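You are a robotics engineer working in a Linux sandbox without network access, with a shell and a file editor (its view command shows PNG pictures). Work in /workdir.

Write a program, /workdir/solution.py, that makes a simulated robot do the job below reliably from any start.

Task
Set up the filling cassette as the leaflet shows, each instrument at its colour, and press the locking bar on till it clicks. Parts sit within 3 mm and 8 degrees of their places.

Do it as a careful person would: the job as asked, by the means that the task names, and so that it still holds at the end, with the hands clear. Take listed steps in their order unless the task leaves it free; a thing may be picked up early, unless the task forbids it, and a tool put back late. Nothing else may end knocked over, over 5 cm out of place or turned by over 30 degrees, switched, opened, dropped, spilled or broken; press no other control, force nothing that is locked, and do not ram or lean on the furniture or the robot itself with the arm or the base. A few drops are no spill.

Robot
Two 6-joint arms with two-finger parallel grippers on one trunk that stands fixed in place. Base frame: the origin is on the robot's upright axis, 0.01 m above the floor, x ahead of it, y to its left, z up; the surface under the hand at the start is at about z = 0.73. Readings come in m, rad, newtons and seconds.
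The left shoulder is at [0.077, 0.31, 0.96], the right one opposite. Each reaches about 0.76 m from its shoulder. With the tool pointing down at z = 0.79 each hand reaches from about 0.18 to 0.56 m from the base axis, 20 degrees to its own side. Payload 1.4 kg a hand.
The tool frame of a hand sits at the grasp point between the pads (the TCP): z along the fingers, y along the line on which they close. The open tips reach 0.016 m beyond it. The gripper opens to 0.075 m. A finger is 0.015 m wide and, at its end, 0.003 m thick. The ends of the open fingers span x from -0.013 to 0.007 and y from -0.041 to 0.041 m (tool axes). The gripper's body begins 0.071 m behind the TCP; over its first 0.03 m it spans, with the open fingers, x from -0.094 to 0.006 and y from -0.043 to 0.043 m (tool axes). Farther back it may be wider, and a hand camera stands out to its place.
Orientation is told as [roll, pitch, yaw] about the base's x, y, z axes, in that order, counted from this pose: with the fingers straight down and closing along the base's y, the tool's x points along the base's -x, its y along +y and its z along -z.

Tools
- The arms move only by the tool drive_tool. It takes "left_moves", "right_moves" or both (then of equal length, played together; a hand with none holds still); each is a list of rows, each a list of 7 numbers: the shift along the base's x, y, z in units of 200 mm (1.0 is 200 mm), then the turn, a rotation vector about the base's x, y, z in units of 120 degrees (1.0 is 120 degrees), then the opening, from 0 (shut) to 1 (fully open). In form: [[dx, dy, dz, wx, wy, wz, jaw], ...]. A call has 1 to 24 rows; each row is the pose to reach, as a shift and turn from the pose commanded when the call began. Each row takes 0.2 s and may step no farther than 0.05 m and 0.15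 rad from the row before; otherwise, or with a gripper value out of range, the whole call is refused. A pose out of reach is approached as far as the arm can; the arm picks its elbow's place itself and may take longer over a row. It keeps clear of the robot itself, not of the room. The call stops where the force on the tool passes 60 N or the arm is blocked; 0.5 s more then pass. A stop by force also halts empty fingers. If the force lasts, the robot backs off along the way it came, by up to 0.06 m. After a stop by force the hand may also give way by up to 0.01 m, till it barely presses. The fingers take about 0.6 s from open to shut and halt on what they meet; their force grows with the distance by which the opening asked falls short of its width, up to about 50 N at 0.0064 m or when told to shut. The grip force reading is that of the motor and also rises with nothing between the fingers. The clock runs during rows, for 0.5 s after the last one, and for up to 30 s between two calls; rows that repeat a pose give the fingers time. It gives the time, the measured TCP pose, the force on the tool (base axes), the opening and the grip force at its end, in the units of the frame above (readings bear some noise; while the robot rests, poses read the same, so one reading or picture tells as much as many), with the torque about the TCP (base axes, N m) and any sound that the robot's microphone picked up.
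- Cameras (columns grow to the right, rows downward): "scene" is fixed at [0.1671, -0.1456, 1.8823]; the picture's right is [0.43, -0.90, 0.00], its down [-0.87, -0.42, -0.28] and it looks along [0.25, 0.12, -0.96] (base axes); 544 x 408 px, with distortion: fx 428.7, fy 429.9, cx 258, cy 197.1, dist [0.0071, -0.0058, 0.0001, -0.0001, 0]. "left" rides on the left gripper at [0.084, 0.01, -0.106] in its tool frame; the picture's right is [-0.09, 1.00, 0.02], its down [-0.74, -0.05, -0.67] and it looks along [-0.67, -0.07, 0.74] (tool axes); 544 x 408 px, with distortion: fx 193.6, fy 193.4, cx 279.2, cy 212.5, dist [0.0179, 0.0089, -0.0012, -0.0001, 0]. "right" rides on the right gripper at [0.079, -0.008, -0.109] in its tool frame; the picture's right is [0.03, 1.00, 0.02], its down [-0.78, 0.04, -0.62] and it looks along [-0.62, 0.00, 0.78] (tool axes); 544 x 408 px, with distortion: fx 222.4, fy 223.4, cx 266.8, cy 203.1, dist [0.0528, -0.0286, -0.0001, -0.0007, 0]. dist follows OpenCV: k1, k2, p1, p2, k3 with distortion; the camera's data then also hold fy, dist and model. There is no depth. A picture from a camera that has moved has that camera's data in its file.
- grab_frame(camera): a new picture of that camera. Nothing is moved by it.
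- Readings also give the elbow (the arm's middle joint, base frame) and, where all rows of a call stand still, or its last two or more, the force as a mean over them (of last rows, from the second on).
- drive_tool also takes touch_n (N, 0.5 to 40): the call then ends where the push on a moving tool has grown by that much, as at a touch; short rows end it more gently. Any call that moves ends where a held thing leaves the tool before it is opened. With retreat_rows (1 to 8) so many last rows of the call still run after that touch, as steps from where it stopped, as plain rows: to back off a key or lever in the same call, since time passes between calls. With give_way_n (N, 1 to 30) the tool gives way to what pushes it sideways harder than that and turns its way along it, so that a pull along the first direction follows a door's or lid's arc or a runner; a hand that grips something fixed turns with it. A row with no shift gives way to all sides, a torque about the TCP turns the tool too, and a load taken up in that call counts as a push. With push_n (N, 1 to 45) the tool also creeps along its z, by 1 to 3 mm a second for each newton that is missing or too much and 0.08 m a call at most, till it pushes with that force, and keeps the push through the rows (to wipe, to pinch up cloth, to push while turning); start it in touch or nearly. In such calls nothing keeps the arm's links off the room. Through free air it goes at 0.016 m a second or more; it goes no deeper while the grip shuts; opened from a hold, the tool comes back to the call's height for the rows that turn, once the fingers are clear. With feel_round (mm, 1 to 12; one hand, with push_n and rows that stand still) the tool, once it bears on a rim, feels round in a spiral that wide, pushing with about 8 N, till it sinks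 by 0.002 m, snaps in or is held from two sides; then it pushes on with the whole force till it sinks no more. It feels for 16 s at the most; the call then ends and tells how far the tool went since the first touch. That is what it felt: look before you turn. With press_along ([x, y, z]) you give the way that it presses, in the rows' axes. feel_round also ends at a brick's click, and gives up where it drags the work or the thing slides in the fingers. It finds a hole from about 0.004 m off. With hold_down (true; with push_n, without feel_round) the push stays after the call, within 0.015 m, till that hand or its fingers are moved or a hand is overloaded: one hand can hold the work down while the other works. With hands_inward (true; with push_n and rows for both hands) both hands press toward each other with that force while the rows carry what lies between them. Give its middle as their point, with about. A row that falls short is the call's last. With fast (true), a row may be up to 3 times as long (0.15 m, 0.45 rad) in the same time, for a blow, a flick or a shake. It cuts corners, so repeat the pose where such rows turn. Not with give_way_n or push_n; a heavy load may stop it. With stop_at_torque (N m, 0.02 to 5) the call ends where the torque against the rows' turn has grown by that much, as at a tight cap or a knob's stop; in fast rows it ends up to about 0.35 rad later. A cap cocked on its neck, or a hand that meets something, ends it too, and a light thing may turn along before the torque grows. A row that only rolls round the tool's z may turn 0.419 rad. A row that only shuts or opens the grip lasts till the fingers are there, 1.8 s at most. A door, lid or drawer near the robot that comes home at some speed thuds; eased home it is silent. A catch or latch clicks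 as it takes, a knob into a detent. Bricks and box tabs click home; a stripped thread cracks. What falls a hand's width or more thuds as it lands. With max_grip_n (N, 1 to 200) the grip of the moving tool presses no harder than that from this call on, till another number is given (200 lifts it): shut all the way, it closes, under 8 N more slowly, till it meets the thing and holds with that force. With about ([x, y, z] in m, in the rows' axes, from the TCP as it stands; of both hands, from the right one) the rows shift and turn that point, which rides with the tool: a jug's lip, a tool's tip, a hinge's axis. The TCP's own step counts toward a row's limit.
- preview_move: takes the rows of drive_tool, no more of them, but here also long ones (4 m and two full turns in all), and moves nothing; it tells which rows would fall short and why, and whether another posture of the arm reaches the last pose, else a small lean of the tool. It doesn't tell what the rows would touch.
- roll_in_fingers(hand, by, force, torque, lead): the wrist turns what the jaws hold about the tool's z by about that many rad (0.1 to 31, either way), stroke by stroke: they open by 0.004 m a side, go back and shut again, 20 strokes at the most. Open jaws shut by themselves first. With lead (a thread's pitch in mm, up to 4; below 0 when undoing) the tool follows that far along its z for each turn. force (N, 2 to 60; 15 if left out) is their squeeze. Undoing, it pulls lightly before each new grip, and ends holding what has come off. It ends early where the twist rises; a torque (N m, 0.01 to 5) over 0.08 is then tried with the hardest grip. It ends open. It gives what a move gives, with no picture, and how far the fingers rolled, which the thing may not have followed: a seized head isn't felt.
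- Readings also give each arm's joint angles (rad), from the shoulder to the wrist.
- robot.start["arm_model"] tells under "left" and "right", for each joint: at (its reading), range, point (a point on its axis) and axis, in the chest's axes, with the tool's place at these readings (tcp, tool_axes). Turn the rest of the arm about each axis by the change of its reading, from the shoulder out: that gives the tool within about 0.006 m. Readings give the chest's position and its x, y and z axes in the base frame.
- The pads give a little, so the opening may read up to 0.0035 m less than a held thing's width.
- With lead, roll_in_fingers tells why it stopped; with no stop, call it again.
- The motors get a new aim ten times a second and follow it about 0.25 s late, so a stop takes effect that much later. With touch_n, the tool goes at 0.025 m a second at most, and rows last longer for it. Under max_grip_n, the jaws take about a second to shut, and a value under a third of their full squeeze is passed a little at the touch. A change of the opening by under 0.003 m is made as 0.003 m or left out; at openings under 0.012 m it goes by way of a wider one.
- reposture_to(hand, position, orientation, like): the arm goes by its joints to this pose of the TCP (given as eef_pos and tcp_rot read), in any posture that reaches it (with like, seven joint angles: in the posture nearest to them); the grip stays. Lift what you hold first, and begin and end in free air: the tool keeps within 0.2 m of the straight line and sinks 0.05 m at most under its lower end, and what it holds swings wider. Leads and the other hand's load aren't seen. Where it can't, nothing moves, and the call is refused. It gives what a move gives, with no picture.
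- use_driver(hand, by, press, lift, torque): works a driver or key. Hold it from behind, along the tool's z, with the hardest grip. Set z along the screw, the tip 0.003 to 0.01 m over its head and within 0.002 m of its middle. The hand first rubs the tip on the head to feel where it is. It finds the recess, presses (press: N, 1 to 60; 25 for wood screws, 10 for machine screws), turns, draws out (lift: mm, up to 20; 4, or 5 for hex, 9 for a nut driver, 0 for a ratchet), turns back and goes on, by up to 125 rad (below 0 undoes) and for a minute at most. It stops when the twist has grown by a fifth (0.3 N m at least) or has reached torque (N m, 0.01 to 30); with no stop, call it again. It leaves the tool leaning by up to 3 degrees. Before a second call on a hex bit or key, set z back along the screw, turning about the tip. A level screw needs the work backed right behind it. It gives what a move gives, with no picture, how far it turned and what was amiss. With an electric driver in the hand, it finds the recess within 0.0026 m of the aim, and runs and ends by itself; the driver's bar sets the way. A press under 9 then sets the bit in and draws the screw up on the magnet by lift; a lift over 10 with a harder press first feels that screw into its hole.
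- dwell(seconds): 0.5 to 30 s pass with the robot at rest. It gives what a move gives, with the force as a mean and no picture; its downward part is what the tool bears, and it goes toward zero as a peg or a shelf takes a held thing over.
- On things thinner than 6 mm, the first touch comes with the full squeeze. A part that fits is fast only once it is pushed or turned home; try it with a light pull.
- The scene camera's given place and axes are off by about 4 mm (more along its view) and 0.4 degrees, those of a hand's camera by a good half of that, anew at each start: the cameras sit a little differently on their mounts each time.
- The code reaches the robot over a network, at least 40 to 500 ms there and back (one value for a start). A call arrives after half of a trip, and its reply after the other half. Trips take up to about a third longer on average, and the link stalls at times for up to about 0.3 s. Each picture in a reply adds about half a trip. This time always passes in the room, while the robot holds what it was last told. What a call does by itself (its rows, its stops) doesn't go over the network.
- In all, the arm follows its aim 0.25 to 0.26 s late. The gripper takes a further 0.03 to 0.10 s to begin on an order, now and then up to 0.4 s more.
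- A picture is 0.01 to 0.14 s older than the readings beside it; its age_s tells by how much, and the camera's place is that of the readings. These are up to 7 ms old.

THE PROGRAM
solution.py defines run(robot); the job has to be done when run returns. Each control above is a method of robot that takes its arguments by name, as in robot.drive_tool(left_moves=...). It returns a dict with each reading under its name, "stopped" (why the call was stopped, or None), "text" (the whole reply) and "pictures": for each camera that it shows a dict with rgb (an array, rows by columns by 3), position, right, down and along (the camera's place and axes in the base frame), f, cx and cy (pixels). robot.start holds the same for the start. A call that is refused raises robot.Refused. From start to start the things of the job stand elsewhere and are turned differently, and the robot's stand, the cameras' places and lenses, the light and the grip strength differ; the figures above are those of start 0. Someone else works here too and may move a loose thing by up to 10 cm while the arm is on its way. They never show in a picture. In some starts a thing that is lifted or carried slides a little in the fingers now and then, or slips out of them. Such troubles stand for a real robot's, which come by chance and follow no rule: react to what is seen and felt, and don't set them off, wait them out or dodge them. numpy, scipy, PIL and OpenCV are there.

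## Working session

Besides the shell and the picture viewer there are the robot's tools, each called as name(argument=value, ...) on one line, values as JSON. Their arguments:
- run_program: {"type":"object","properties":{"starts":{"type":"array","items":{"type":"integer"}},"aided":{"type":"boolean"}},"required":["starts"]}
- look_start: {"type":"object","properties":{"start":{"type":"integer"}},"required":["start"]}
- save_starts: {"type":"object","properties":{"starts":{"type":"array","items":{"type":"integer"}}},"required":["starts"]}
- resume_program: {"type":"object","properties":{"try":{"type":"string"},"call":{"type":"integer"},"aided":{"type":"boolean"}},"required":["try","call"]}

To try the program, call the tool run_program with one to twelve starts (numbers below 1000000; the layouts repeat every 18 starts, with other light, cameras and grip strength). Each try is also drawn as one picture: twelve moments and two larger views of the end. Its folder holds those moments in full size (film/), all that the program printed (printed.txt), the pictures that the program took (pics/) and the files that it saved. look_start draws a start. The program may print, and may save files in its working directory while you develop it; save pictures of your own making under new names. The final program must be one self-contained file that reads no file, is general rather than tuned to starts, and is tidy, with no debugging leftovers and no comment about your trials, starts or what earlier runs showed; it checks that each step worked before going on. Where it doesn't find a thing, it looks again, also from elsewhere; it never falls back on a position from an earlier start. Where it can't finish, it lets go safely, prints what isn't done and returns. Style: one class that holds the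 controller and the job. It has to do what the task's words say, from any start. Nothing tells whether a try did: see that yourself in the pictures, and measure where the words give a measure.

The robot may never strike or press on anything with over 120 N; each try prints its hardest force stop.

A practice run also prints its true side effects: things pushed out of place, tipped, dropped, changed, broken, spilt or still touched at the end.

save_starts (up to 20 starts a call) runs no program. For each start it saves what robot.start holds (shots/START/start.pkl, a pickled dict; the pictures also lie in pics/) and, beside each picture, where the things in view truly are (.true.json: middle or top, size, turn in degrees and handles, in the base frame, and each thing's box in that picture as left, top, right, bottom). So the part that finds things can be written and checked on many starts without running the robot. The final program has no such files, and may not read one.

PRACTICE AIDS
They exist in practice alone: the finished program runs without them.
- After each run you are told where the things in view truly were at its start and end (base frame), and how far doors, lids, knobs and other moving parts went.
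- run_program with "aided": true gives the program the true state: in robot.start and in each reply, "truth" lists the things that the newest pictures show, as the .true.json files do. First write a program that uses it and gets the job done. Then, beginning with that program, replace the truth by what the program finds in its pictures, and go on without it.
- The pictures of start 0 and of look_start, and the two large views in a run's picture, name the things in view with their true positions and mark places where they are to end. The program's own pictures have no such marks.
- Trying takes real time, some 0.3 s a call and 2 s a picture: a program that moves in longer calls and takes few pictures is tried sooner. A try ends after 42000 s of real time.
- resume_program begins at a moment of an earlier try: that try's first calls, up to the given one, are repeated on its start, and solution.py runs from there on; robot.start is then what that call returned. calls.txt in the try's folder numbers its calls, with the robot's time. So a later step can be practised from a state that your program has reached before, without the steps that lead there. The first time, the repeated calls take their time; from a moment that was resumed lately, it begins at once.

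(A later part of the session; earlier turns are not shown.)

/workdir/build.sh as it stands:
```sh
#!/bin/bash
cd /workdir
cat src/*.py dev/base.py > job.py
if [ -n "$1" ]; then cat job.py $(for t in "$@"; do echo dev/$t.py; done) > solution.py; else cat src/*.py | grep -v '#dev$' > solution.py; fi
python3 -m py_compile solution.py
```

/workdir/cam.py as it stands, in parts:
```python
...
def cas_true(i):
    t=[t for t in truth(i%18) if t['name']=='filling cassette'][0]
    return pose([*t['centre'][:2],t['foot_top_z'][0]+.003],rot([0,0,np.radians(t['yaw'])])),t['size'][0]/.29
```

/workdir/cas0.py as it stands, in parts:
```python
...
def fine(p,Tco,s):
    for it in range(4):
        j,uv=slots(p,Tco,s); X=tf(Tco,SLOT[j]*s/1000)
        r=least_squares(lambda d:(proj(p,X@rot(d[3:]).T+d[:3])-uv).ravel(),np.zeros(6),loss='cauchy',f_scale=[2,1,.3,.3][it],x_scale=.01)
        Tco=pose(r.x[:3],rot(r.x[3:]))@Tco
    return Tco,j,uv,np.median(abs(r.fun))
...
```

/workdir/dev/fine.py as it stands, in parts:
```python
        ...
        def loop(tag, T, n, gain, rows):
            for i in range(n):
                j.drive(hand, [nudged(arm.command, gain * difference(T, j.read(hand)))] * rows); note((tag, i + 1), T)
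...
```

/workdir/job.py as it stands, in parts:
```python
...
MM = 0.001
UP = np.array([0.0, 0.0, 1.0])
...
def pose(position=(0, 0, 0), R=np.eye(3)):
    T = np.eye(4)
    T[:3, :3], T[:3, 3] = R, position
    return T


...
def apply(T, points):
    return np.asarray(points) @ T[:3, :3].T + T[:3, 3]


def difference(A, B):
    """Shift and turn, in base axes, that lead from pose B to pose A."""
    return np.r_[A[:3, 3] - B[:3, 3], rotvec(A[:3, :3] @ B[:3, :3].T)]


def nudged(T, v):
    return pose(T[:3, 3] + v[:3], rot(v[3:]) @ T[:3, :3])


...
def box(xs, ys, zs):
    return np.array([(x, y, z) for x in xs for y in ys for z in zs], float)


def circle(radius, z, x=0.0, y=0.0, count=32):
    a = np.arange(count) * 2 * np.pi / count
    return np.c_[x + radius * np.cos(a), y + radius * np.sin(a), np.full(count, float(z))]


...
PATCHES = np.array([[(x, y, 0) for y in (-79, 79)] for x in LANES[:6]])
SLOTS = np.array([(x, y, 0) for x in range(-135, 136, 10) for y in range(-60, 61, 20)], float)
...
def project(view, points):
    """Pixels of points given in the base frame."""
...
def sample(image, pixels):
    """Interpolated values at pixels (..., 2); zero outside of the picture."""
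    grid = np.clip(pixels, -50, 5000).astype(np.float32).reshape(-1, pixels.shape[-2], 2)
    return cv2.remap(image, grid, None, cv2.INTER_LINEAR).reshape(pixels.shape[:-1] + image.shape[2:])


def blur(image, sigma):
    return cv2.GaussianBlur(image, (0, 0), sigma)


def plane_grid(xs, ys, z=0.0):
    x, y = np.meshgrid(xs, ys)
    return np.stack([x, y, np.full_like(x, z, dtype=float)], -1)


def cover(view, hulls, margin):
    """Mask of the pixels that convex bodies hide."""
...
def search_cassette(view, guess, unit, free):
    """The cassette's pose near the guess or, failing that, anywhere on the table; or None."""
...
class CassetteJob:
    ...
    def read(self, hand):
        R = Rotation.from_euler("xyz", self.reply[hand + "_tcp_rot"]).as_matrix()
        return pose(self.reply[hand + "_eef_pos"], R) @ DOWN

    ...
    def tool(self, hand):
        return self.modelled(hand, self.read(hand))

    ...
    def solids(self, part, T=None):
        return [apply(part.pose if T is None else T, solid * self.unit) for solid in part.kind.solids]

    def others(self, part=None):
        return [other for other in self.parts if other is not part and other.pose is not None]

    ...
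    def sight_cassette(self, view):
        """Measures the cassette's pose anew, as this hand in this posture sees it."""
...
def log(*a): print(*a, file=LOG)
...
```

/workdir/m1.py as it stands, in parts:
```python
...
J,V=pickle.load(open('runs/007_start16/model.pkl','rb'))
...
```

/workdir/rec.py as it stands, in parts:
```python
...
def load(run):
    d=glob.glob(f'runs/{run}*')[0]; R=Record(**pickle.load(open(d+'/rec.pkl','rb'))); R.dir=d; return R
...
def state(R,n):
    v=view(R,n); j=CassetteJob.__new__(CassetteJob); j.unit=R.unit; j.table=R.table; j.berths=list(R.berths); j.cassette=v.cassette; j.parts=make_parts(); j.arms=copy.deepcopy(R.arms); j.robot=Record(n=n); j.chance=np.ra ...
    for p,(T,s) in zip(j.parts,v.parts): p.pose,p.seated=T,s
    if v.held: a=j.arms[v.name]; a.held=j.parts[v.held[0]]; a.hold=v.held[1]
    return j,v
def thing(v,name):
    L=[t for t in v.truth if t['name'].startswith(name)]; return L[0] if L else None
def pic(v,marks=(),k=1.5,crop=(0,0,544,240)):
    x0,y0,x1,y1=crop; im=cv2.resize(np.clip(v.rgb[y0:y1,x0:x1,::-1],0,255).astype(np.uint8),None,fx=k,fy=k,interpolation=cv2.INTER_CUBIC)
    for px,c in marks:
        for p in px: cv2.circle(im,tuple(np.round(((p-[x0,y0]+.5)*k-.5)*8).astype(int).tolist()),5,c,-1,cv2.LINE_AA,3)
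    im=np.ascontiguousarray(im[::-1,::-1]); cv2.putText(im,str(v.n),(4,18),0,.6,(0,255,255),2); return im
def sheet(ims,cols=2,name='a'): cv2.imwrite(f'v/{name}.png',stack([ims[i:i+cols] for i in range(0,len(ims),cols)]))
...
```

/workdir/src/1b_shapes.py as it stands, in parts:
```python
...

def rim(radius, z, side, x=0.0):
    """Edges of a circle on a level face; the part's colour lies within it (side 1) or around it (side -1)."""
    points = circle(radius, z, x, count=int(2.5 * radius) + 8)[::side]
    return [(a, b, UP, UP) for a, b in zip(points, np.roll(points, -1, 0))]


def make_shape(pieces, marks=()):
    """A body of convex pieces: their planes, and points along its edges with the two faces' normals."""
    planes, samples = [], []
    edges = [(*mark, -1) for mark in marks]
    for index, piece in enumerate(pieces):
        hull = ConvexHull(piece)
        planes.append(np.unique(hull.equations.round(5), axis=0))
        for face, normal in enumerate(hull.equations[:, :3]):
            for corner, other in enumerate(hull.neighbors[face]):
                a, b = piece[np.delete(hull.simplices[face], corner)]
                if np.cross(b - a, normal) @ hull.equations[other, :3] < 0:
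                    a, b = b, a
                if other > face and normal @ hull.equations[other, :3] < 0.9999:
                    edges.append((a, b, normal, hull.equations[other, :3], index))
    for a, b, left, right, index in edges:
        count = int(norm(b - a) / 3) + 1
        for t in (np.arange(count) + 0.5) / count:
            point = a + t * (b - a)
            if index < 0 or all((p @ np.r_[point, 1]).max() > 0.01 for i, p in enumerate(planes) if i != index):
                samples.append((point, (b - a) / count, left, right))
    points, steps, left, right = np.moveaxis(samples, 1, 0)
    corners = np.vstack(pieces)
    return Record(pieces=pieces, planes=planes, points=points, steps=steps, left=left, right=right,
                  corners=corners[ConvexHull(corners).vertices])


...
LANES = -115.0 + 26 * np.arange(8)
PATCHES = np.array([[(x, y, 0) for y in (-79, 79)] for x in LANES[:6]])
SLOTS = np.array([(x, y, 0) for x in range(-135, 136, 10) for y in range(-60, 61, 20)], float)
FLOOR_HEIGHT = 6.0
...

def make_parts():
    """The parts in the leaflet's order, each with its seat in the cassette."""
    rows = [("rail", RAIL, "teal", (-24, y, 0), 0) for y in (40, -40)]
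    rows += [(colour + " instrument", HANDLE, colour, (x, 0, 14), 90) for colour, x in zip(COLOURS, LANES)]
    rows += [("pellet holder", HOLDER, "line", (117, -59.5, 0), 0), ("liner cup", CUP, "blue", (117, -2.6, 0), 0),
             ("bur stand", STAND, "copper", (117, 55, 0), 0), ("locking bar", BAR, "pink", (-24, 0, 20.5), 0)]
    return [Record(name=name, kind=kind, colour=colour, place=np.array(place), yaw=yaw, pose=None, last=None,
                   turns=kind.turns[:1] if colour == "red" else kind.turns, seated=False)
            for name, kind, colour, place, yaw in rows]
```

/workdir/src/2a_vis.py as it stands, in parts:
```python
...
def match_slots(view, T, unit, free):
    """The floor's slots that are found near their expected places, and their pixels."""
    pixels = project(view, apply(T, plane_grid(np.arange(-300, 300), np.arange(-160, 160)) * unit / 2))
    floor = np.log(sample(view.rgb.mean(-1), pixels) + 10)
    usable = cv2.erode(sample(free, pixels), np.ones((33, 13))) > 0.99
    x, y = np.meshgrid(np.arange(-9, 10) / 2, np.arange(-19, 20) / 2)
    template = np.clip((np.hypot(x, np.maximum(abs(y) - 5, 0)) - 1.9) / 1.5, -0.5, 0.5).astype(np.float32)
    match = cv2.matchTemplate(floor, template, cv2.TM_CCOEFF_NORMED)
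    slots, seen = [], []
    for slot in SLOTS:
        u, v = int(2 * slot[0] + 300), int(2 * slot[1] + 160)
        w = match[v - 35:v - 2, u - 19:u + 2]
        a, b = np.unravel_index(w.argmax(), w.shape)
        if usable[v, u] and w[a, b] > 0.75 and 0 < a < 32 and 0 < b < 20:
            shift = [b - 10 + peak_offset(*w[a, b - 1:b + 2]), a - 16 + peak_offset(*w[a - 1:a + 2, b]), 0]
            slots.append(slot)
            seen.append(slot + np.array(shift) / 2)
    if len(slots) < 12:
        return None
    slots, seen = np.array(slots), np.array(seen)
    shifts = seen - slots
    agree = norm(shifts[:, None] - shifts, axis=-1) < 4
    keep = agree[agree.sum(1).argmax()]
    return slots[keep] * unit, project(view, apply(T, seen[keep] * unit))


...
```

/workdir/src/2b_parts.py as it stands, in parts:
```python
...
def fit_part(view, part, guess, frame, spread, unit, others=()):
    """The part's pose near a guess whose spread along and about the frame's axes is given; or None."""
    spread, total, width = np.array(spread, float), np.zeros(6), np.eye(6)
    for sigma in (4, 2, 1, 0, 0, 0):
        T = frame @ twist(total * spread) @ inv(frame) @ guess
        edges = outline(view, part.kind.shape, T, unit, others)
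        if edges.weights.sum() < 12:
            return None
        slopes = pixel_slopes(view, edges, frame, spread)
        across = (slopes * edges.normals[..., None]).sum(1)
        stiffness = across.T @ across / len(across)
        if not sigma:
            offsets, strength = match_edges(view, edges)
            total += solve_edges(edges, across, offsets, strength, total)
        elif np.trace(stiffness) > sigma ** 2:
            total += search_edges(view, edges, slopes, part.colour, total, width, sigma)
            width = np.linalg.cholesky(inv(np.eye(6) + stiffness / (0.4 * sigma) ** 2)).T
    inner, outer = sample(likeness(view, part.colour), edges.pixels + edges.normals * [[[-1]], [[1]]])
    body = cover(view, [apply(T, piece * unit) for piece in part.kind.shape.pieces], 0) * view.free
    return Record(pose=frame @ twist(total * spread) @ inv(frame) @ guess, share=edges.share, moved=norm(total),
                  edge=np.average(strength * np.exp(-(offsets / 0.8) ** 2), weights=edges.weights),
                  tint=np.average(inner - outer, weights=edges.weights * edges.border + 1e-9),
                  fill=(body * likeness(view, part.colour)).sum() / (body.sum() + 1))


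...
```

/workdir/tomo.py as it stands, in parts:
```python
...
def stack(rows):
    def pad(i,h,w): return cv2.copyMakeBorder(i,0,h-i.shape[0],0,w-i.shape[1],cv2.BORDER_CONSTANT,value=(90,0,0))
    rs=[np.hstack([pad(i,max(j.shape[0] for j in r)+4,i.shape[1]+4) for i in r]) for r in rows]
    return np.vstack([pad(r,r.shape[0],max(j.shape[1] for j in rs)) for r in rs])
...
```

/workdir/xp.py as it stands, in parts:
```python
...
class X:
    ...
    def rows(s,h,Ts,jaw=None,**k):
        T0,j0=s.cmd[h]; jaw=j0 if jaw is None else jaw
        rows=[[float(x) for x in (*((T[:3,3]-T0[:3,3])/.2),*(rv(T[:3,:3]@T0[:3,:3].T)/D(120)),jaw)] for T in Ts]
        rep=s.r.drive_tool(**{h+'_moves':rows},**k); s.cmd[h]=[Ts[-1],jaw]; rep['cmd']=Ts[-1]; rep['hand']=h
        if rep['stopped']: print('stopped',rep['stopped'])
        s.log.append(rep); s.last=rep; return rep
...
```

```bash
cd /workdir && cat > a3.py <<'E'
from rec import *
import collections
D=collections.OrderedDict()
for d in sorted(glob.glob('runs/'+sys.argv[1]+'*')):
    for hand,tag,T,cmd,rd,clock,F,M in pickle.load(open(d+'/fine.pkl','rb')):
        D.setdefault(tag,collections.OrderedDict()).setdefault((d,hand),[]).append(difference(rd,T)*1e3)
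for tag,G in D.items():
    A=np.vstack(list(G.values()))
    print(str(tag).ljust(11),np.sqrt((A**2).mean(0)),' xy rms by case',np.array([np.sqrt((np.array(v)[:,:2]**2).sum(1).mean()) for v in G.values()]))
E
python3 a3.py 010
```

```text
('a', 0)    [1.2 1.2 1.6 2.9 2.1 4. ]  xy rms by case [1.3 1.6 1.3 2.4]
('a', 1)    [0.6 0.4 1.6 2.5 3.2 2.3]  xy rms by case [0.7 0.6 1.  0.7]
('a', 2)    [0.8 0.7 1.1 2.3 2.8 2. ]  xy rms by case [1.2 0.9 0.8 1.3]
('a', 3)    [0.7 0.6 1.  2.2 2.4 2.3]  xy rms by case [1.2 0.6 1.1 0.8]
('a', 4)    [1.3 0.8 1.7 2.5 4.2 3. ]  xy rms by case [2.2 1.  1.2 1.3]
('a', 5)    [0.9 0.7 1.1 3.1 2.9 2.7]  xy rms by case [1.6 0.9 1.3 0.5]
('as', 0)   [1.  0.8 0.9 3.  4.  3. ]  xy rms by case [0.9 1.  1.9 1. ]
('as', 1)   [0.9 0.4 0.9 2.6 3.1 3.1]  xy rms by case [1.3 1.  1.  0.8]
('as', 2)   [0.8 0.7 1.4 2.8 4.4 1.8]  xy rms by case [1.3 0.7 1.4 0.8]
('as', 3)   [0.8 0.7 0.9 2.4 3.4 1.9]  xy rms by case [1.7 0.8 0.6 0.7]
('ad', 0)   [1.  0.8 1.3 2.4 3.7 2.6]  xy rms by case [2.  1.1 0.6 0.9]
('ad', 1)   [0.9 1.  1.7 2.8 3.6 2.9]  xy rms by case [2.1 1.1 1.  0.9]
('ad', 2)   [0.9 1.1 1.6 3.  3.7 2.8]  xy rms by case [2.  1.2 1.2 1. ]
('b', 0)    [0.8 0.8 1.8 2.4 2.4 4.6]  xy rms by case [1.5 0.6 1.1 1.1]
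('b', 1)    [0.7 0.5 0.8 2.  1.9 2.8]  xy rms by case [0.9 0.6 1.  0.9]
('b', 2)    [0.7 0.5 1.  1.9 2.3 1.6]  xy rms by case [1.1 0.5 1.  0.6]
('b', 3)    [0.6 0.6 0.7 1.9 2.1 1.4]  xy rms by case [0.8 0.6 1.1 0.7]
('b', 4)    [0.6 0.6 0.7 1.6 2.2 1.5]  xy rms by case [0.9 1.  0.9 0.7]
('b', 5)    [0.9 0.5 0.6 1.9 2.4 2.5]  xy rms by case [1.4 1.2 0.5 1. ]
('bs', 0)   [1.1 0.8 1.4 4.1 3.8 4.6]  xy rms by case [0.8 1.4 1.8 1.3]
('bs', 1)   [0.8 0.8 1.  3.2 3.4 3. ]  xy rms by case [1.1 1.1 1.3 1. ]
('bs', 2)   [0.8 0.6 0.6 2.3 3.  2.5]  xy rms by case [1.1 1.  1.1 0.8]
('bs', 3)   [0.9 0.6 1.2 2.5 3.2 2.4]  xy rms by case [1.  1.1 1.2 0.8]
('bd', 0)   [0.7 0.8 1.7 2.  4.  2.6]  xy rms by case [0.8 0.8 1.5 0.9]
('bd', 1)   [0.9 0.7 2.1 2.5 4.2 2.7]  xy rms by case [0.9 0.8 1.8 0.7]
('bd', 2)   [0.9 0.8 1.9 2.1 3.8 2.7]  xy rms by case [0.7 1.3 1.6 1. ]
('x2', 0)   [0.9 0.6 0.7 1.8 2.4 1.7]  xy rms by case [1.2 1.6 0.4 0.8]
('x1', 0)   [0.8 0.9 0.8 2.2 2.5 1.7]  xy rms by case [0.3 1.5 1.  1.5]
('p2', 0)   [0.8 0.5 0.9 2.3 1.8 2.3]  xy rms by case [0.7 0.7 1.3 0.9]
('p1', 0)   [0.7 0.5 0.7 2.4 2.8 1.7]  xy rms by case [1.1 0.6 0.8 1. ]
('p1s', 0)  [0.6 0.7 1.3 2.2 2.7 1.9]  xy rms by case [0.8 0.5 1.2 1. ]
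```

```bash
cd /workdir && python3 -c "
from rec import *
R=load('008')
print(thing(R.shots[3],'red mirror'))
for name in ('red mirror','orange','yellow','green','blue','purple','white','black','locking','filling'):
  last=None; s=name+': '
  for n in sorted(R.shots):
    t=thing(R.shots[n],name)
    if t and (last is None or abs(t.get('tilt',0)-last)>1.5): last=t.get('tilt',0); s+=f'{n}:{last:.0f} '
  print(s)
"
```

```text
{'name': 'red mirror', 'centre': [0.427, 0.271, 0.754], 'size': [0.021, 0.174, 0.011], 'yaw': -79.0, 'tilt': 6, 'foot_top_z': [0.748, 0.76]}
red mirror: 3:6 126:15 146:17 154:15 722:10 724:14 760:12 766:14 
orange: 3:6 180:10 184:15 722:10 724:14 760:12 766:14 
yellow: 3:6 208:8 214:15 722:10 724:14 760:12 766:14 
green: 3:6 225:3 238:5 251:15 722:20 724:16 760:18 766:16 
blue: 3:6 277:8 292:10 299:15 722:10 724:14 760:12 766:14 
purple: 3:6 277:8 367:10 375:15 722:10 724:14 760:12 766:14 
white: 3:6 280:8 413:10 425:15 722:20 724:16 760:18 766:16 
black: 3:6 277:8 434:15 722:20 724:16 760:18 766:16 
locking: 3:0 722:5 724:1 760:3 766:1 
filling: 3:0 722:5 724:1 760:3 766:1 
```

```bash
cd /workdir && cat m1.py | head -20; cat dev/model.py; cat tomo.py | head -30
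```

```text
import os; os.environ['OFFLINE']='1'
from job import *
import pickle, cam
from tomo import stack
J,V=pickle.load(open('runs/007_start16/model.pkl','rb'))
u=J['unit']
ct,s=cam.cas_true(16)
ct[2,3]+=.0033; G=J['cassette']@inv(ct)
def tp(name,k=0):
    t=[t for t in cam.truth(16) if t['name']==name][k]
    return G@pose([*t['centre'][:2],t['foot_top_z'][0]])@turn('z',t['yaw'])
def ortho(v,T,bx,k,step=10):
    g=plane_grid(np.arange(bx[0],bx[1],1/k),np.arange(bx[3],bx[2],-1/k))
    px=project(v,apply(T,g*u)).astype(np.float32)
    im=cv2.remap(v.rgb,px,None,cv2.INTER_CUBIC)
    return cam.grid(np.clip(im,0,255).astype(np.uint8),bx,k,step)
def Z(z): return pose([0,0,z*u])
if __name__=='__main__':
    for i,v in enumerate(V): print(i,v.tag,end='; ')
    T=tp('silicone rail',1)
def run(robot):
    tap = Tap(robot); j = CassetteJob(tap); t = time.time(); j.calibrate()
    log('cal', time.time() - t, tap.n, j.cassette[:3, 3] * 1e3, np.degrees(np.arctan2(j.cassette[1, 0], j.cassette[0, 0])), j.unit * 290e3, j.table)
    for h in HANDS: a = j.arms[h]; log(h, a.offsets * 1e3, a.sag * 1e3, difference(a.mount, a.told_mount) * 1e3, j.balance[h] * 100)
    V = []
    def at(h, aim, yaw, pitch, roll, d, tag):
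        T = pose(aim) @ turn('z', yaw) @ turn('y', -pitch) @ turn('x', roll) @ DOWN @ pose(np.array([0.25, 0, -0.97]) * d - [0.08, 0, -0.11])
        if joints(h, T)[1] < .05 or T[2, 3] < j.table + .06: log('skip', tag, yaw, pitch, roll, joints(h, T)[1], T[2, 3]); return
        j.travel(h, T, j.table + .11); j.drive(h, [j.arms[h].command]); v = j.look(h); v.tag = tag; v.truth = tap.truth
        v.cas = fit_cassette(v, j.cassette, j.unit, v.free); v.patches = None; V.append(v)
        log(tag, yaw, pitch, roll, None if v.cas is None else difference(j.cassette @ inv(v.cas) @ v.tool, v.tool) * 1e3)
    tr = {t['name']: np.array(t['centre']) for t in robot.start['truth']}
    C = lambda x, y: apply(j.cassette, np.array([x, y, 0]) * j.unit)
    for y in (-60, 0, 56):
        at('right', C(116, y), 0, -10, 0, .18, 'socket')
    at('right', C(116, 0), 80, 0, 0, .19, 'socket'); at('right', C(116, 0), -70, 0, 0, .19, 'socket')
    for n in ('silicone rail', 'locking bar', 'red bur stand', 'liner cup', 'pellet holder'):
        for yaw, pitch, d in ((-85, 0, .17), (0, 0, .17), (0, 25, .19), (75, 0, .17), (75, 25, .19)):
            at('right', tr[n], yaw, pitch, 0, d, n)
    j.park('right')
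    for n in ('red mirror', 'white liner applicator'):
        for yaw, pitch, d in ((-85, 0, .17), (-85, 25, .19), (0, -10, .17), (0, 25, .19)):
            at('left', tr[n], yaw, pitch, 0, d, n)
    j.robot = None; j.reply = None
    pickle.dump((vars(j), V), open('model.pkl', 'wb'))
from cas0 import *
def section(allp,fn,box,k=12,ts=(-1,-.5,0,.5,1),maxd=230):
    # fn(a,z,t)->xyz; edges run along t
    ga,gz=np.meshgrid(np.arange(box[0],box[1],1/k),np.arange(box[3],box[2],-1/k)); acc=np.zeros((18,)+ga.shape); ws=np.zeros(18)
    for p in allp:
        if 'g' not in p: p['g']=np.log(p['rgb'].astype(np.float32)+15)
        c=inv(p['Tco'])[:3,3]*1e3/p['s']
        for t in ts:
            m=np.array(fn(ga.mean(),gz.mean(),t)); ea=np.array(fn(ga.mean()+1,gz.mean(),t))-m; v=c-m; d=np.linalg.norm(v)
            uv=proj(p,tf(p['Tco'],m*p['s']/1e3))
            if d>maxd or not(15<uv[0]<530 and 15<uv[1]<170): continue
            an=np.arctan2(v[2],v@ea); n=np.array([-np.sin(an),np.cos(an)])*.15
            def I(sg):
                uv=proj(p,tf(p['Tco'],np.stack(np.broadcast_arrays(*fn(ga+sg*n[0],gz+sg*n[1],t)),-1)*p['s']/1e3)).astype(np.float32)
                return cv2.GaussianBlur(cv2.remap(p['g'],uv[...,0],uv[...,1],cv2.INTER_CUBIC),(0,0),1.5)
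            g=np.linalg.norm(I(1)-I(-1),axis=-1); g=g-cv2.GaussianBlur(g,(0,0),k*.8); b=int(an/np.pi*18)%18; w=d**-4; acc[b]+=w*g/(g.std()+.002); ws[b]+=w
    a=(acc[ws>0]/ws[ws>0,None,None]).sum(0); a=np.clip((a-np.percentile(a,10))/(a.max()-np.percentile(a,10)),0,1)
    return grid(np.repeat((a*255).astype(np.uint8)[...,None],3,-1),box,k,2 if k>=12 else 5)
def stack(rows):
    def pad(i,h,w): return cv2.copyMakeBorder(i,0,h-i.shape[0],0,w-i.shape[1],cv2.BORDER_CONSTANT,value=(90,0,0))
    rs=[np.hstack([pad(i,max(j.shape[0] for j in r)+4,i.shape[1]+4) for i in r]) for r in rows]
    return np.vstack([pad(r,r.shape[0],max(j.shape[1] for j in rs)) for r in rs])
if __name__=='__main__':
  allp=[]
  for st in [1,7,16]:
    for p in pickle.load(open(f'cal{st}.pkl','rb')):
        if p['tag']=='cal' and p['res']<.2: p['s']=cas_true(st)[1]; allp.append(p)
  A=np.arange(0,6.28,.5)
  r1=[section(allp,lambda a,z,t:(-102+5*t,-40+a,z),(-13,13,-2,12),14),section(allp,lambda a,z,t:(a,-40+3*t,z),(-136,-124,-2,12),14),section(allp,lambda a,z,t:(a,-40+3*t,z),(76,88,-2,12),14),section(allp,lambda a,z,t:(a,50+15*t,z),(98,134,-2,12),14)]
  r2=[section(allp,lambda a,z,t:(116+a*np.cos(t),-2+a*np.sin(t),z),(12,22,-2,12),14,A),section(allp,lambda a,z,t:(116+a*np.cos(t),-60+a*np.sin(t),z),(9,19,-2,12),14,A),section(allp,lambda a,z,t:(116+8*t,a,z),(26,86,-2,12),14)]
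```

```bash
cd /workdir && python3 -c "
from m1 import *
ims=[]
for i,c in ((0,(116,-60)),(1,(116,0)),(2,(116,55)),(3,(116,0)),(4,(116,0)),(1,(85,0))):
    v=V[i]; C=v.cas if v.cas is not None else J['cassette']; p=project(v,apply(C,np.array([*c,4 if c[0]>100 else 18])*u)).astype(int)
    im=cv2.getRectSubPix(np.clip(v.rgb[...,::-1],0,255).astype(np.uint8),(100,80),tuple(map(float,p)))
    ims.append(np.ascontiguousarray(cv2.resize(im,None,fx=4.5,fy=4.5,interpolation=cv2.INTER_CUBIC)[::-1,::-1]))
cv2.imwrite('v/a.png',stack([ims[:3],ims[3:]]))
"
```

```text
(no output)
```

View /workdir/v/a.png

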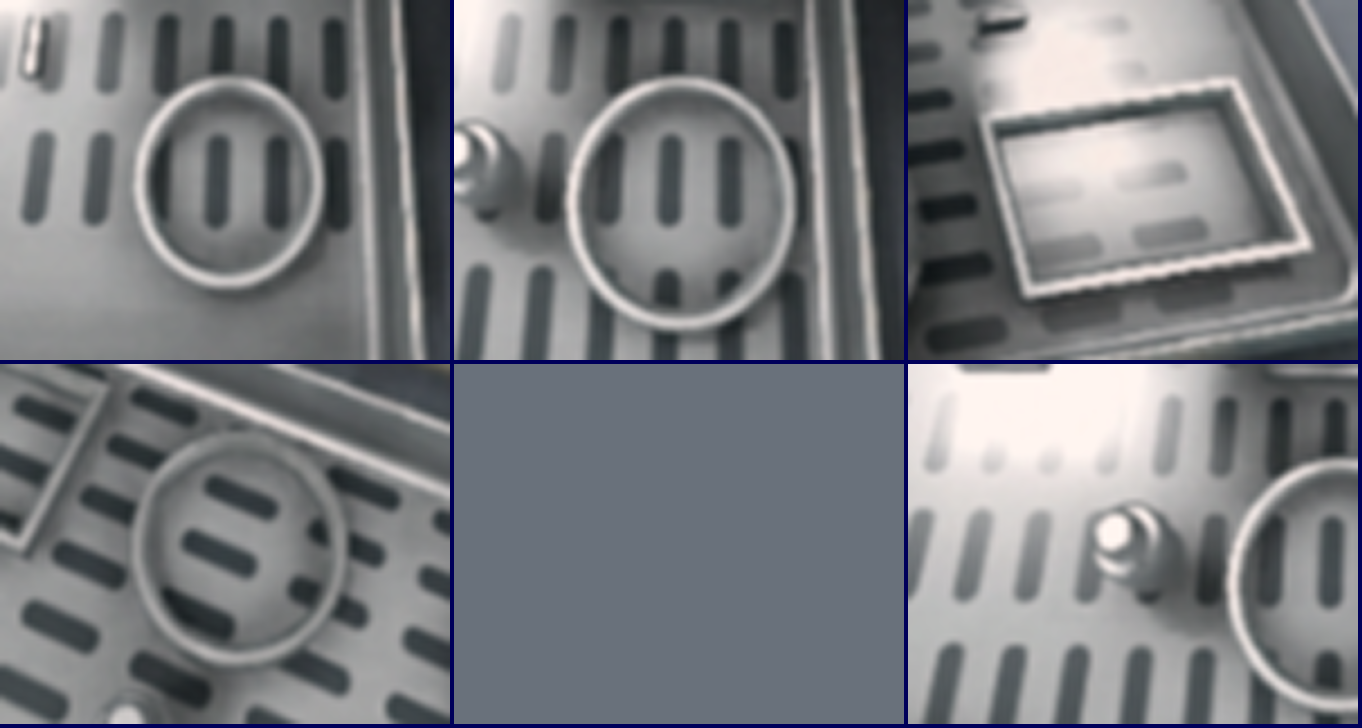

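```bash
cd /workdir && cat > g1.py <<'E'
from rec import *
import job,cam
job.log=lambda *a:None
W=[]
J,V=pickle.load(open('runs/007_start16/model.pkl','rb'))
for v in V:
    if v.cas is not None: W.append((v,v.cas,J['unit']))
R=load('008')
for n in sorted(R.shots):
    if n>300: break
    j,v=state(R,n)
    if n<40:
        C=search_cassette(v,R.shots[48].cassette if 48 in R.shots else R.shots[49].cassette,R.unit,v.free)
        if C is not None: W.append((v,C,R.unit))
    elif v.held and n%3==0 and j.sight_cassette(v):
        v.free=v.free*(1-cover(v,[s for p in j.others() for s in j.solids(p)],2)); W.append((v,j.cassette,R.unit))
for v,_,_ in W: v.maps={}
pickle.dump(W,open('g1.pkl','wb')); print(len(W))
p=pickle.load(open('cal7.pkl','rb'))[3]; print(p.keys())
E
python3 g1.py; cat > g2.py <<'E'
from rec import *
import cam
np.set_printoptions(precision=2)
W=pickle.load(open('g1.pkl','rb')); sets={'007':W[:6],'008':W[6:]}
for st in (1,7,16):
    L=[]
    for p in pickle.load(open(f'cal{st}.pkl','rb')):
        if p['tag']=='cal' and p['res']<.2:
            fr=np.ones((408,544),np.float32); fr[170:]=0
            L.append((Record(rgb=p['rgb'].astype(np.float32),K=np.array([[p['f'],0,p['cx']],[0,p['fy'],p['cy']],[0,0,1]]),dist=np.array(p['dist']),camera=np.eye(4),free=fr),p['Tco'],cam.cas_true(st)[1]*MM))
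    sets[st]=L
def ring(p):
    a=np.arange(40)/40*2*np.pi; return circle(p[2],p[3],p[0],p[1],40),np.c_[-np.sin(a),np.cos(a),0*a]
def rect(p,n=12):
    t=np.linspace(-.85,.85,n); o=np.ones(n)
    P=np.vstack([np.c_[t,o],np.c_[t,-o],np.c_[o,t],np.c_[-o,t]])*p[2:4]+p[:2]
    return np.c_[P,np.full(4*n,p[4])],np.repeat([[1.,0,0],[0,1,0]],2*n,0)
def fit(L,fn,p):
    p=np.array(p,float); st=np.arange(-12,13)/4
    for it in range(5):
        obs=[]
        for v,C,u in L:
            if not hasattr(v,'r'): g=np.log(v.rgb.mean(-1)+15); v.r=blur(g,.7)-blur(g,2)
            P,T=fn(p); px=project(v,apply(C,P*u)); t=project(v,apply(C,(P+T)*u))-px; t/=norm(t,axis=1,keepdims=True); n=t[:,::-1]*[1,-1]
            pr=sample(v.r,px[:,None]+st[:,None]*n[:,None]); b=pr.argmax(1); d=norm(apply(C,P*u)-v.camera[:3,3],axis=1)
            ok=(sample(v.free,px)>.99)&(b>0)&(b<24)&(pr.max(1)>.06)&(d<.26)
            obs.append((v,C,u,ok,px+st[b][:,None]*n,n))
        f=lambda q:np.concatenate([((project(v,apply(C,fn(q)[0]*u))-px)*n).sum(1)[ok] for v,C,u,ok,px,n in obs])
        r=least_squares(f,p,loss='cauchy',f_scale=.4); p=r.x
    return p,len(r.fun),np.median(abs(r.fun)).round(2)
for name,fn,p in (('holder',ring,(117,-59.5,14.5,6)),('cup',ring,(117,-2.6,17.5,6)),('stand',rect,(117,55,14,24,6)),('wall',lambda q:rect(q,30),(0,0,144,94,17.5))):
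    for k,L in sets.items(): print(name,k,*fit(L,fn,p))
E
python3 g2.py
```

```text
45
dict_keys(['position', 'right', 'down', 'along', 'f', 'cx', 'cy', 'fy', 'dist', 'model', 'age_s', 'rgb', 'cam', 'read', 'tag', 'Tco', 'j', 'uv', 'res', 'ps'])
holder 007 [116.94 -59.82  14.32   6.69] 163 0.25
holder 008 [116.65 -59.39  14.35   5.74] 122 0.26
holder 1 [116.77 -59.95  14.37   6.18] 543 0.48
holder 7 [116.77 -59.9   14.2    5.75] 921 0.25
holder 16 [116.64 -59.94  14.25   6.14] 478 0.26
cup 007 [116.9   -2.9   17.27   6.51] 134 0.25
cup 008 [115.96  -3.68  16.89   6.28] 277 0.25
cup 1 [116.86  -2.93  17.34   6.5 ] 524 0.26
cup 7 [116.86  -2.89  17.3    6.12] 718 0.25
cup 16 [116.81  -2.89  17.33   6.45] 408 0.25
stand 007 [116.79  55.07  14.66  24.56   6.34] 137 0.25
stand 008 [114.95  53.32  11.94  21.52   7.95] 243 0.44
stand 1 [116.98  54.77  14.65  24.45   6.96] 376 0.25
stand 7 [116.88  55.13  14.65  24.54   6.55] 516 0.25
stand 16 [116.93  55.    14.66  24.46   6.74] 337 0.25
wall 007 [-17.22   0.1  161.02  93.8   17.6 ] 162 0.25
wall 008 [ -0.39  -0.02 143.93  93.99  17.52] 1031 0.25
wall 1 [ -0.32   0.1  143.97  94.02  17.34] 1471 0.25
wall 7 [ -0.29   0.06 144.02  93.99  17.4 ] 1861 0.25
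wall 16 [ -0.28   0.07 143.94  93.95  17.44] 1639 0.25
```

```bash
cd /workdir && python3 -c "
from rec import *
W=pickle.load(open('g1.pkl','rb'))[6:]
ims=[]
W.sort(key=lambda w:norm(apply(w[1],np.array([117,25,0])*w[2])-w[0].camera[:3,3]))
for v,C,u in W:
    p=project(v,apply(C,np.array([117,25,4])*u))
    if sample(v.free,p[None])[0]<.99 or not (50<p[0]<490 and 40<p[1]<250): continue
    x,y=p.astype(int); P=np.vstack([circle(17.3,6.4,116.8,-3,12),box((116.8-14.65,116.8+14.65),(30.5,79.5),(6.6,))])
    ims.append(pic(v,[(project(v,apply(C,P*u)),(0,0,255))],4,(x-50,y-40,x+50,y+40)))
sheet(ims[:6],3)
"
```

```text
(no output)
```

View /workdir/v/a.png

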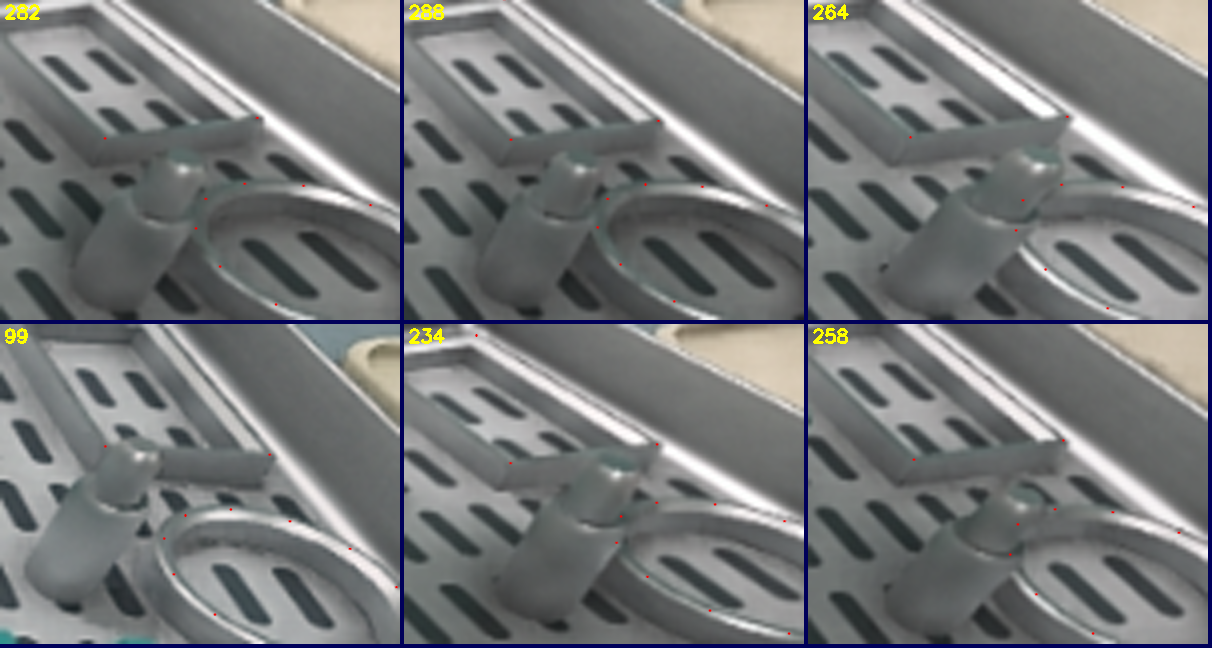

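```bash
cd /workdir && python3 -c "
from rec import *
import cam
W=pickle.load(open('g1.pkl','rb'))
k=10; acc=0;acs=0;n=0;m=0
for v,C,u in W:
  for c in PATCHES.reshape(-1,3):
    g=plane_grid(np.arange(-13,13,1/k),np.arange(13,-13,-1/k)*np.sign(c[1]))+c; px=project(v,apply(C,g*u))
    if sample(v.free,px).min()>.99 and norm(apply(C,c*u)-v.camera[:3,3])<.2: im=sample(v.rgb,px); s=(im.max(-1)-im.min(-1)); acc=acc+s/s[100:160,100:160].mean(); n+=1
  for c in SLOTS[::3]:
    g=plane_grid(np.arange(-13,13,1/k),np.arange(13,-13,-1/k))+c; px=project(v,apply(C,g*u))
    if abs(c[0])<70 and sample(v.free,px).min()>.99 and norm(apply(C,c*u)-v.camera[:3,3])<.16: s=sample(v.rgb,px).mean(-1); acs=acs+s/s.mean(); m+=1
for a in (acc/n,acs/m):
  for line in (a[130],a[::-1,130],np.diag(a)):
    d=abs(np.diff(line)); print([round((i+.5)/k-13,2) for i in range(1,258) if d[i]==d[max(i-12,0):i+12].max() and d[i]>.4*d.max()])
"

```

```text
[-9.65, 9.55]
[-7.15, 10.75]
[-7.45, 7.15]
[-12.05, -7.95, -2.05, 2.05, 7.95, 12.15]
[-7.25, 6.95, 12.75]
[-2.15, 2.15]
```

```bash
cd /workdir && python3 - <<'E'
s=open('src/1b_shapes.py').read()
s=s.replace('''def rim(radius, z, side, x=0.0):
    """Edges of a circle on a level face; the part's colour lies within it (side 1) or around it (side -1)."""
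    points = circle(radius, z, x, count=int(2.5 * radius) + 8)[::side]
    return [(a, b, UP, UP) for a, b in zip(points, np.roll(points, -1, 0))]
''','''def loop(points):
    """Edges of a figure on a level face; the body's colour lies to their left."""
    return [(a, b, UP, UP) for a, b in zip(points, np.roll(points, -1, 0))]


def rim(radius, z, side, x=0.0):
    return loop(circle(radius, z, x, count=int(2.5 * radius) + 8)[::side])


def rounded(x, y, z, length, width, radius):
    """The outline of a level rectangle with round corners, from its middle and its half sides."""
    count = int(radius / 2) + 2
    arc = np.c_[np.cos(np.linspace(0, np.pi / 2, count)), np.sin(np.linspace(0, np.pi / 2, count))]
    arc = (arc - 1) * (radius - 0.01) + [length, width]
    points = np.vstack([arc, arc[::-1] * [-1, 1], -arc, arc[::-1] * [1, -1]]) + [x, y]
    return np.c_[points, np.full(len(points), z)][norm(points - np.roll(points, 1, 0), axis=1) > 0.1]
''')
s=s.replace('''SLOTS = np.array([(x, y, 0) for x in range(-135, 136, 10) for y in range(-60, 61, 20)], float)''','''SLOTS = np.array([(x + 0.25, y, 0) for x in range(-135, 136, 10) for y in range(-60, 61, 20)])
RIMS = [(0, 0, 17.4, 144, 94, 7), (117, -60, 6.3, 14.3, 14.3, 14.3), (117, -3, 6.3, 17.3, 17.3, 17.3),
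        (117, 55, 6.6, 14.6, 24.5, 1)]''')
s=s.replace('''def make_parts():''','''def cassette_pattern():
    """What shows of the cassette: the floor's slots and patches, and the rims of the wall and the sockets."""
    figures = [rounded(x, y, 0, 2.05, 7.1, 2.05) for x, y, _ in SLOTS]
    figures += [rounded(x + 0.25, y, 0, 9.7, 9, 2) for x in LANES for y in (-80.8, 80.8)]
    figures += [rounded(*place[:3], *np.subtract(place[3:], 0.9 * side))[::side] for place in RIMS for side in (1, -1)]
    shape = make_shape([], [edge for figure in figures for edge in loop(figure)])
    shape.planes = make_shape([box((143 * side, 145 * side), (-95, 95), (0, 17)) for side in (-1, 1)]
                              + [box((-145, 145), (93 * side, 95 * side), (0, 17)) for side in (-1, 1)]).planes
    return Record(name="cassette", kind=Record(shape=shape), colour="black")


PATTERN = cassette_pattern()


def make_parts():''')
s=s.replace("    corners = np.vstack(pieces)\n","    corners = np.vstack(pieces or [points])\n")
s=s.replace("(117, -59.5, 0)","(117, -60, 0)").replace("(117, -2.6, 0)","(117, -3, 0)").replace("(x, 0, 14), 90","(x, 0, 13.7), 90")
open('src/1b_shapes.py','w').write(s)
s=open('src/2a_vis.py').read()
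s=s.replace("plane_grid(np.arange(-300, 300), np.arange(-160, 160))","plane_grid(np.arange(-299.5, 300), np.arange(-160, 160))")
open('src/2a_vis.py','w').write(s)
s=open('src/2b_parts.py').read()
s=s.replace("share=edges.share, moved=norm(total),","share=edges.share, moved=norm(total), edges=edges, good=strength * np.exp(-(offsets / 0.8) ** 2),")
open('src/2b_parts.py','w').write(s)
E
./build.sh full; cat > c1.py <<'E'
from rec import *
R=load('008'); rows={r[0]:r for r in pickle.load(open('a1.pkl','rb'))}
C0=R.shots[min(n for n in R.shots if n>38)].cassette
rng=np.random.default_rng(0); print(len(PATTERN.kind.shape.points))
k=0
for n in sorted(R.shots):
    v=R.shots[n]
    if n<50 or n>715 or (abs(apply(inv(C0),v.tool[:3,3]))[:2]>[.15,.09]).any(): continue
    k+=1
    if k%(6 if n<456 else 3): continue
    j,v=state(R,n); t=time.time(); F=[]
    for i in range(3):
        G=nudged(v.cassette,rng.normal(size=6)*([.0015]*3+[.004]*3)*(i>0))
        F.append(fit_part(v,PATTERN,G,v.tool,[.0025]*3+[.006]*3,R.unit,j.others()))
    P=apply(inv(C0),v.tool[:3,3]); at=lambda T:(apply(T,P)-apply(C0,P))*1e3
    f=F[0]
    print(n,v.held and v.held[0],at(f.pose),difference(f.pose,C0)[3:]*1e3,'n %d e %.2f t %.2f'%(f.edges.weights.sum(),f.edge,f.tint),'rep',np.array([norm(at(g.pose)-at(f.pose)) for g in F[1:]]),at(f.pose)-at(rows[n][4]) if n in rows else '')
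print((time.time()-t)/3)
E
python3 c1.py
```

```text
4520
69 0 [-1.6  0.6  1. ] [0.3 3.  1.4] n 1719 e 0.76 t 0.45 rep [0. 0.] [-0.1  0.2  0. ]
93 1 [-1.3  1.2  1. ] [1.8 2.2 4.3] n 2200 e 0.72 t 0.34 rep [0. 0.] [-0.   0.2 -0. ]
118 2 [-0.1 -1.1  0.6] [ 1.9  0.9 -3.1] n 1418 e 0.79 t 0.41 rep [0. 0.] [-0.3  0.4  0.2]
135 None [-0.4 -0.9  0. ] [ 0.9  3.1 -1. ] n 800 e 0.79 t 0.30 rep [0. 0.] 
148 2 [0.5 0.1 0.2] [0.2 3.5 3. ] n 766 e 0.79 t 0.29 rep [0. 0.] [-0.1  0.3  0.1]
172 3 [-0.3 -0.3  0.1] [ 0.7  2.2 -2.8] n 1900 e 0.74 t 0.37 rep [0. 0.] [-0.1  0.3  0. ]
196 4 [-0.   0.4  0.1] [ 1.4  2.3 -0.2] n 2223 e 0.71 t 0.32 rep [0. 0.] [-0.2  0.3  0.3]
208 4 [-0.6 -0.8  0.2] [ 0.6  2.  -3.1] n 2057 e 0.72 t 0.32 rep [0. 0.] [-0.1  0.3  0.1]
234 5 [0.1 0.4 0.7] [-0.3  2.1  0.1] n 1975 e 0.70 t 0.32 rep [0. 0.] [-0.3  0.3  0.1]
251 None [-0.4 -0.5  0.9] [-0.6  1.4 -1.7] n 2027 e 0.73 t 0.34 rep [0. 0.] 
264 5 [-0.2  0.3  0.6] [-0.4  1.4 -0.5] n 2016 e 0.72 t 0.34 rep [0. 0.] [-0.1  0.3 -0. ]
288 6 [-1.2 -1.1  0.7] [-0.3  1.7 -3.3] n 2074 e 0.72 t 0.31 rep [0. 0.] [-0.2  0.3  0.1]
305 None [-1.3  0.6  0.4] [0.8 2.  1.4] n 2056 e 0.70 t 0.31 rep [0. 0.] 
320 6 [-0.9  0.3  1.1] [1.4 1.7 0.8] n 1922 e 0.71 t 0.31 rep [0. 0.] [-0.3  0.2  0. ]
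339 6 [-1.6 -1.1  0.2] [-0.5  1.5 -4.4] n 2234 e 0.71 t 0.30 rep [0. 0.] [-0.3  0.3  0.2]
363 7 [-0.2  0.3  1.3] [-1.3  1.3 -0.3] n 1844 e 0.70 t 0.31 rep [0. 0.] [-0.3  0.2  0.2]
378 None [-0.9  0.2 -0. ] [-1.2  2.3  0.7] n 2091 e 0.75 t 0.31 rep [0. 0.] 
394 7 [-1.4  1.   0.6] [0.4 2.1 1.4] n 1890 e 0.67 t 0.29 rep [0. 0.] [-0.2  0.3 -0. ]
419 8 [-0.3 -0.1  2. ] [-2.5  0.7 -1.1] n 1783 e 0.66 t 0.27 rep [0. 0.] [-0.4  0.3  0.4]
443 9 [0.1 0.8 2.5] [-3.9  3.   1.9] n 1369 e 0.66 t 0.28 rep [0. 0.] [-0.2  0.4  0.2]
470 10 [0.5 1.2 0.4] [-0.9  3.5  1.2] n 1264 e 0.71 t 0.28 rep [0. 0.] 
476 10 [0.2 0.7 1.2] [-1.7  3.3  1.8] n 931 e 0.67 t 0.23 rep [0. 0.] 
484 None [0.8 1.  0.7] [-0.7  4.2  0.6] n 1314 e 0.72 t 0.30 rep [0.1 0.1] 
494 10 [0.5 1.  0.2] [-1.7  3.5  0.1] n 1258 e 0.73 t 0.28 rep [0. 0.] 
500 10 [0.3 1.7 0.4] [-0.6  4.3  2.4] n 1132 e 0.70 t 0.27 rep [0. 0.] 
506 10 [1.  0.9 0.5] [0.3 3.8 0.2] n 1104 e 0.71 t 0.26 rep [0. 0.] 
514 None [0.2 1.5 0.8] [-0.2  4.5  2.1] n 1197 e 0.69 t 0.22 rep [0.2 0.1] 
524 10 [-0.1  2.   0.3] [-1.3  3.5  3.1] n 1291 e 0.71 t 0.28 rep [0.  0.1] 
530 10 [-0.4  1.4  0.8] [ 0.1  3.8 -1.6] n 1107 e 0.69 t 0.26 rep [0. 0.] 
536 10 [-1.   1.3 -0.7] [-3.7  7.  -0.4] n 1115 e 0.68 t 0.25 rep [0.  0.1] 
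545 None [-0.2  1.1  0.8] [-0.2  1.5 -4.1] n 1244 e 0.72 t 0.30 rep [0.  0.1] 
554 10 [-0.5  2.4  0.7] [-0.4  0.1  1.3] n 1014 e 0.67 t 0.27 rep [0. 0.] 
560 10 [0.5 1.9 0.8] [-0.1  1.6  3.8] n 1103 e 0.67 t 0.27 rep [0. 0.] 
567 10 [1.  1.6 0.4] [0.6 4.4 2.6] n 1146 e 0.69 t 0.28 rep [0. 0.] 
585 11 [-0.4  2.1  0.2] [ 0.9 -0.1  3.5] n 1270 e 0.66 t 0.28 rep [0. 0.] 
591 11 [-0.7  2.2  0.3] [ 1.1 -1.   0.7] n 1234 e 0.66 t 0.29 rep [0. 0.] 
599 None [-0.9  2.4  0.3] [-0.   0.8  2.9] n 1515 e 0.68 t 0.27 rep [0. 0.] 
608 None [-0.5  2.8  0.9] [ 2.4 -0.2  2.9] n 1040 e 0.64 t 0.29 rep [0. 0.] 
615 11 [-0.4  2.2  0.2] [-0.4  0.5  3.3] n 1169 e 0.66 t 0.29 rep [0. 0.] 
623 None [-0.   2.6  0.6] [-0.3  0.6  5.5] n 1460 e 0.67 t 0.27 rep [0. 0.] 
632 None [0.2 3.3 0.4] [ 1.7 -0.1  6.1] n 1142 e 0.67 t 0.30 rep [0.  0.1] 
639 11 [0.2 3.  0.4] [1.3 1.  5.1] n 1242 e 0.67 t 0.27 rep [0.  0.1] 
647 None [-0.3  2.6 -0.1] [-0.7  1.4  7. ] n 1436 e 0.70 t 0.31 rep [0. 0.] 
657 11 [ 0.4  1.2 -0.3] [0.2 1.3 0.7] n 1420 e 0.67 t 0.29 rep [0. 0.] 
663 11 [-0.3  2.2  0.1] [1.8 1.3 2.1] n 1258 e 0.66 t 0.28 rep [0. 0.] 
669 11 [-1.2  1.8 -1.8] [ 0.1  4.  -0.8] n 1267 e 0.65 t 0.28 rep [0. 0.] 
687 13 [-0.7  1.1  0.5] [-0.3  2.8 -0.8] n 1415 e 0.67 t 0.24 rep [0. 0.] 
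693 13 [-1.8  1.7  0.6] [-0.   3.5  0.4] n 1446 e 0.67 t 0.24 rep [0. 0.] 
699 13 [-1.6  0.3 -1.7] [-3.2  7.  -2.6] n 1314 e 0.62 t 0.22 rep [0. 0.] 
705 13 [-2.2  5.6  0.2] [3.  4.9 8.8] n 1320 e 0.20 t 0.02 rep [1.6 6.6] 
715 None [-1.1  0.7  0.3] [ 0.1  2.4 -4.3] n 1631 e 0.67 t 0.25 rep [0. 0.] 
0.28441739082336426
```

```bash
cd /workdir && sed -i 's/SLOTS = np.array(\[(x + 0.25, y, 0)/SLOTS = np.array([(x + 0.25, y - 0.25, 0)/; s/rounded(x + 0.25, y, 0, 9.7/rounded(x + 0.25, y - 0.25, 0, 9.7/' src/1b_shapes.py && sed -i 's/np.arange(-299.5, 300), np.arange(-160, 160)/np.arange(-299.5, 300), np.arange(-159.5, 160)/' src/2a_vis.py && ./build.sh full && cat > c2.py <<'E'
from rec import *
R=load('008'); out={}
C0=R.shots[min(n for n in R.shots if n>38)].cassette
def marks(f):
    P=apply(inv(f.pose),f.edges.points)/R.unit; own=(P[:,2]>1)|(abs(P[:,1])>70); r=[]
    for ax in (0,1):
        d=project(v,f.edges.points+f.pose[:3,ax]*1e-3)-f.edges.pixels; d/=norm(d,axis=1,keepdims=True); w=own*f.edges.weights*(d*f.edges.normals).sum(1)**2
        r+=[w@f.good/(w.sum()+1e-9)*100,w.sum()]
    return np.round(r).astype(int)
k=0
for n in sorted(R.shots):
    v=R.shots[n]
    if n<50 or n>700 or (abs(apply(inv(C0),v.tool[:3,3]))[:2]>[.15,.09]).any(): continue
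    j,v=state(R,n); k+=1
    f=fit_part(v,PATTERN,v.cassette,v.tool,[.0025]*3+[.006]*3,R.unit,j.others()); out[n]=f.pose
    if k%12: continue
    s=f'{n} {f.edge:.2f} {marks(f)}'
    for d in ((10,0),(-30,0),(0,20)):
        g=fit_part(v,PATTERN,f.pose@pose(np.r_[d,0]*R.unit),v.tool,[.0025]*3+[.006]*3,R.unit,j.others()); s+=f' | {g.edge:.2f} {marks(g)[::2]}'
    print(s)
pickle.dump(out,open('c2.pkl','wb'))
E
python3 c2.py
```

```text
93 0.74 [ 64 270  56 299] | 0.61 [ 8 47] | 0.58 [12 46] | 0.58 [47 14]
135 0.81 [48 94 69 82] | 0.76 [21 52] | 0.58 [ 9 43] | 0.62 [42  9]
172 0.73 [ 55 203  52 149] | 0.68 [18 38] | 0.57 [13 33] | 0.56 [31 11]
208 0.71 [ 56 228  52 190] | 0.62 [13 36] | 0.56 [14 34] | 0.53 [33 14]
251 0.73 [ 57 213  51 147] | 0.62 [ 9 33] | 0.57 [15 30] | 0.57 [35 19]
288 0.72 [ 64 225  54 222] | 0.59 [ 9 43] | 0.56 [16 40] | 0.56 [37 21]
320 0.71 [ 65 150  51 172] | 0.61 [13 42] | 0.57 [18 36] | 0.53 [32 13]
363 0.70 [ 59 175  54 184] | 0.58 [10 42] | 0.57 [18 40] | 0.54 [36 22]
394 0.67 [ 57 155  48 175] | 0.58 [11 35] | 0.58 [16 35] | 0.56 [35 18]
443 0.68 [ 58 172  59 238] | 0.54 [14 42] | 0.59 [19 45] | 0.49 [44 20]
484 0.72 [ 76 265  76 229] | 0.52 [22 52] | 0.56 [28 48] | 0.48 [48 17]
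514 0.70 [ 72 273  65 288] | 0.50 [16 51] | 0.52 [21 49] | 0.49 [49 17]
545 0.73 [ 68 288  74 295] | 0.53 [21 56] | 0.54 [26 56] | 0.48 [43 13]
585 0.66 [ 60 320  58 283] | 0.46 [16 47] | 0.48 [21 43] | 0.43 [42 11]
615 0.67 [ 60 297  58 281] | 0.49 [17 47] | 0.49 [22 44] | 0.45 [44 11]
647 0.70 [ 64 288  72 249] | 0.54 [19 54] | 0.58 [26 47] | 0.48 [41 17]
687 0.67 [ 67 139  58 186] | 0.56 [11 59] | 0.51 [17 47] | 0.48 [38 19]
```

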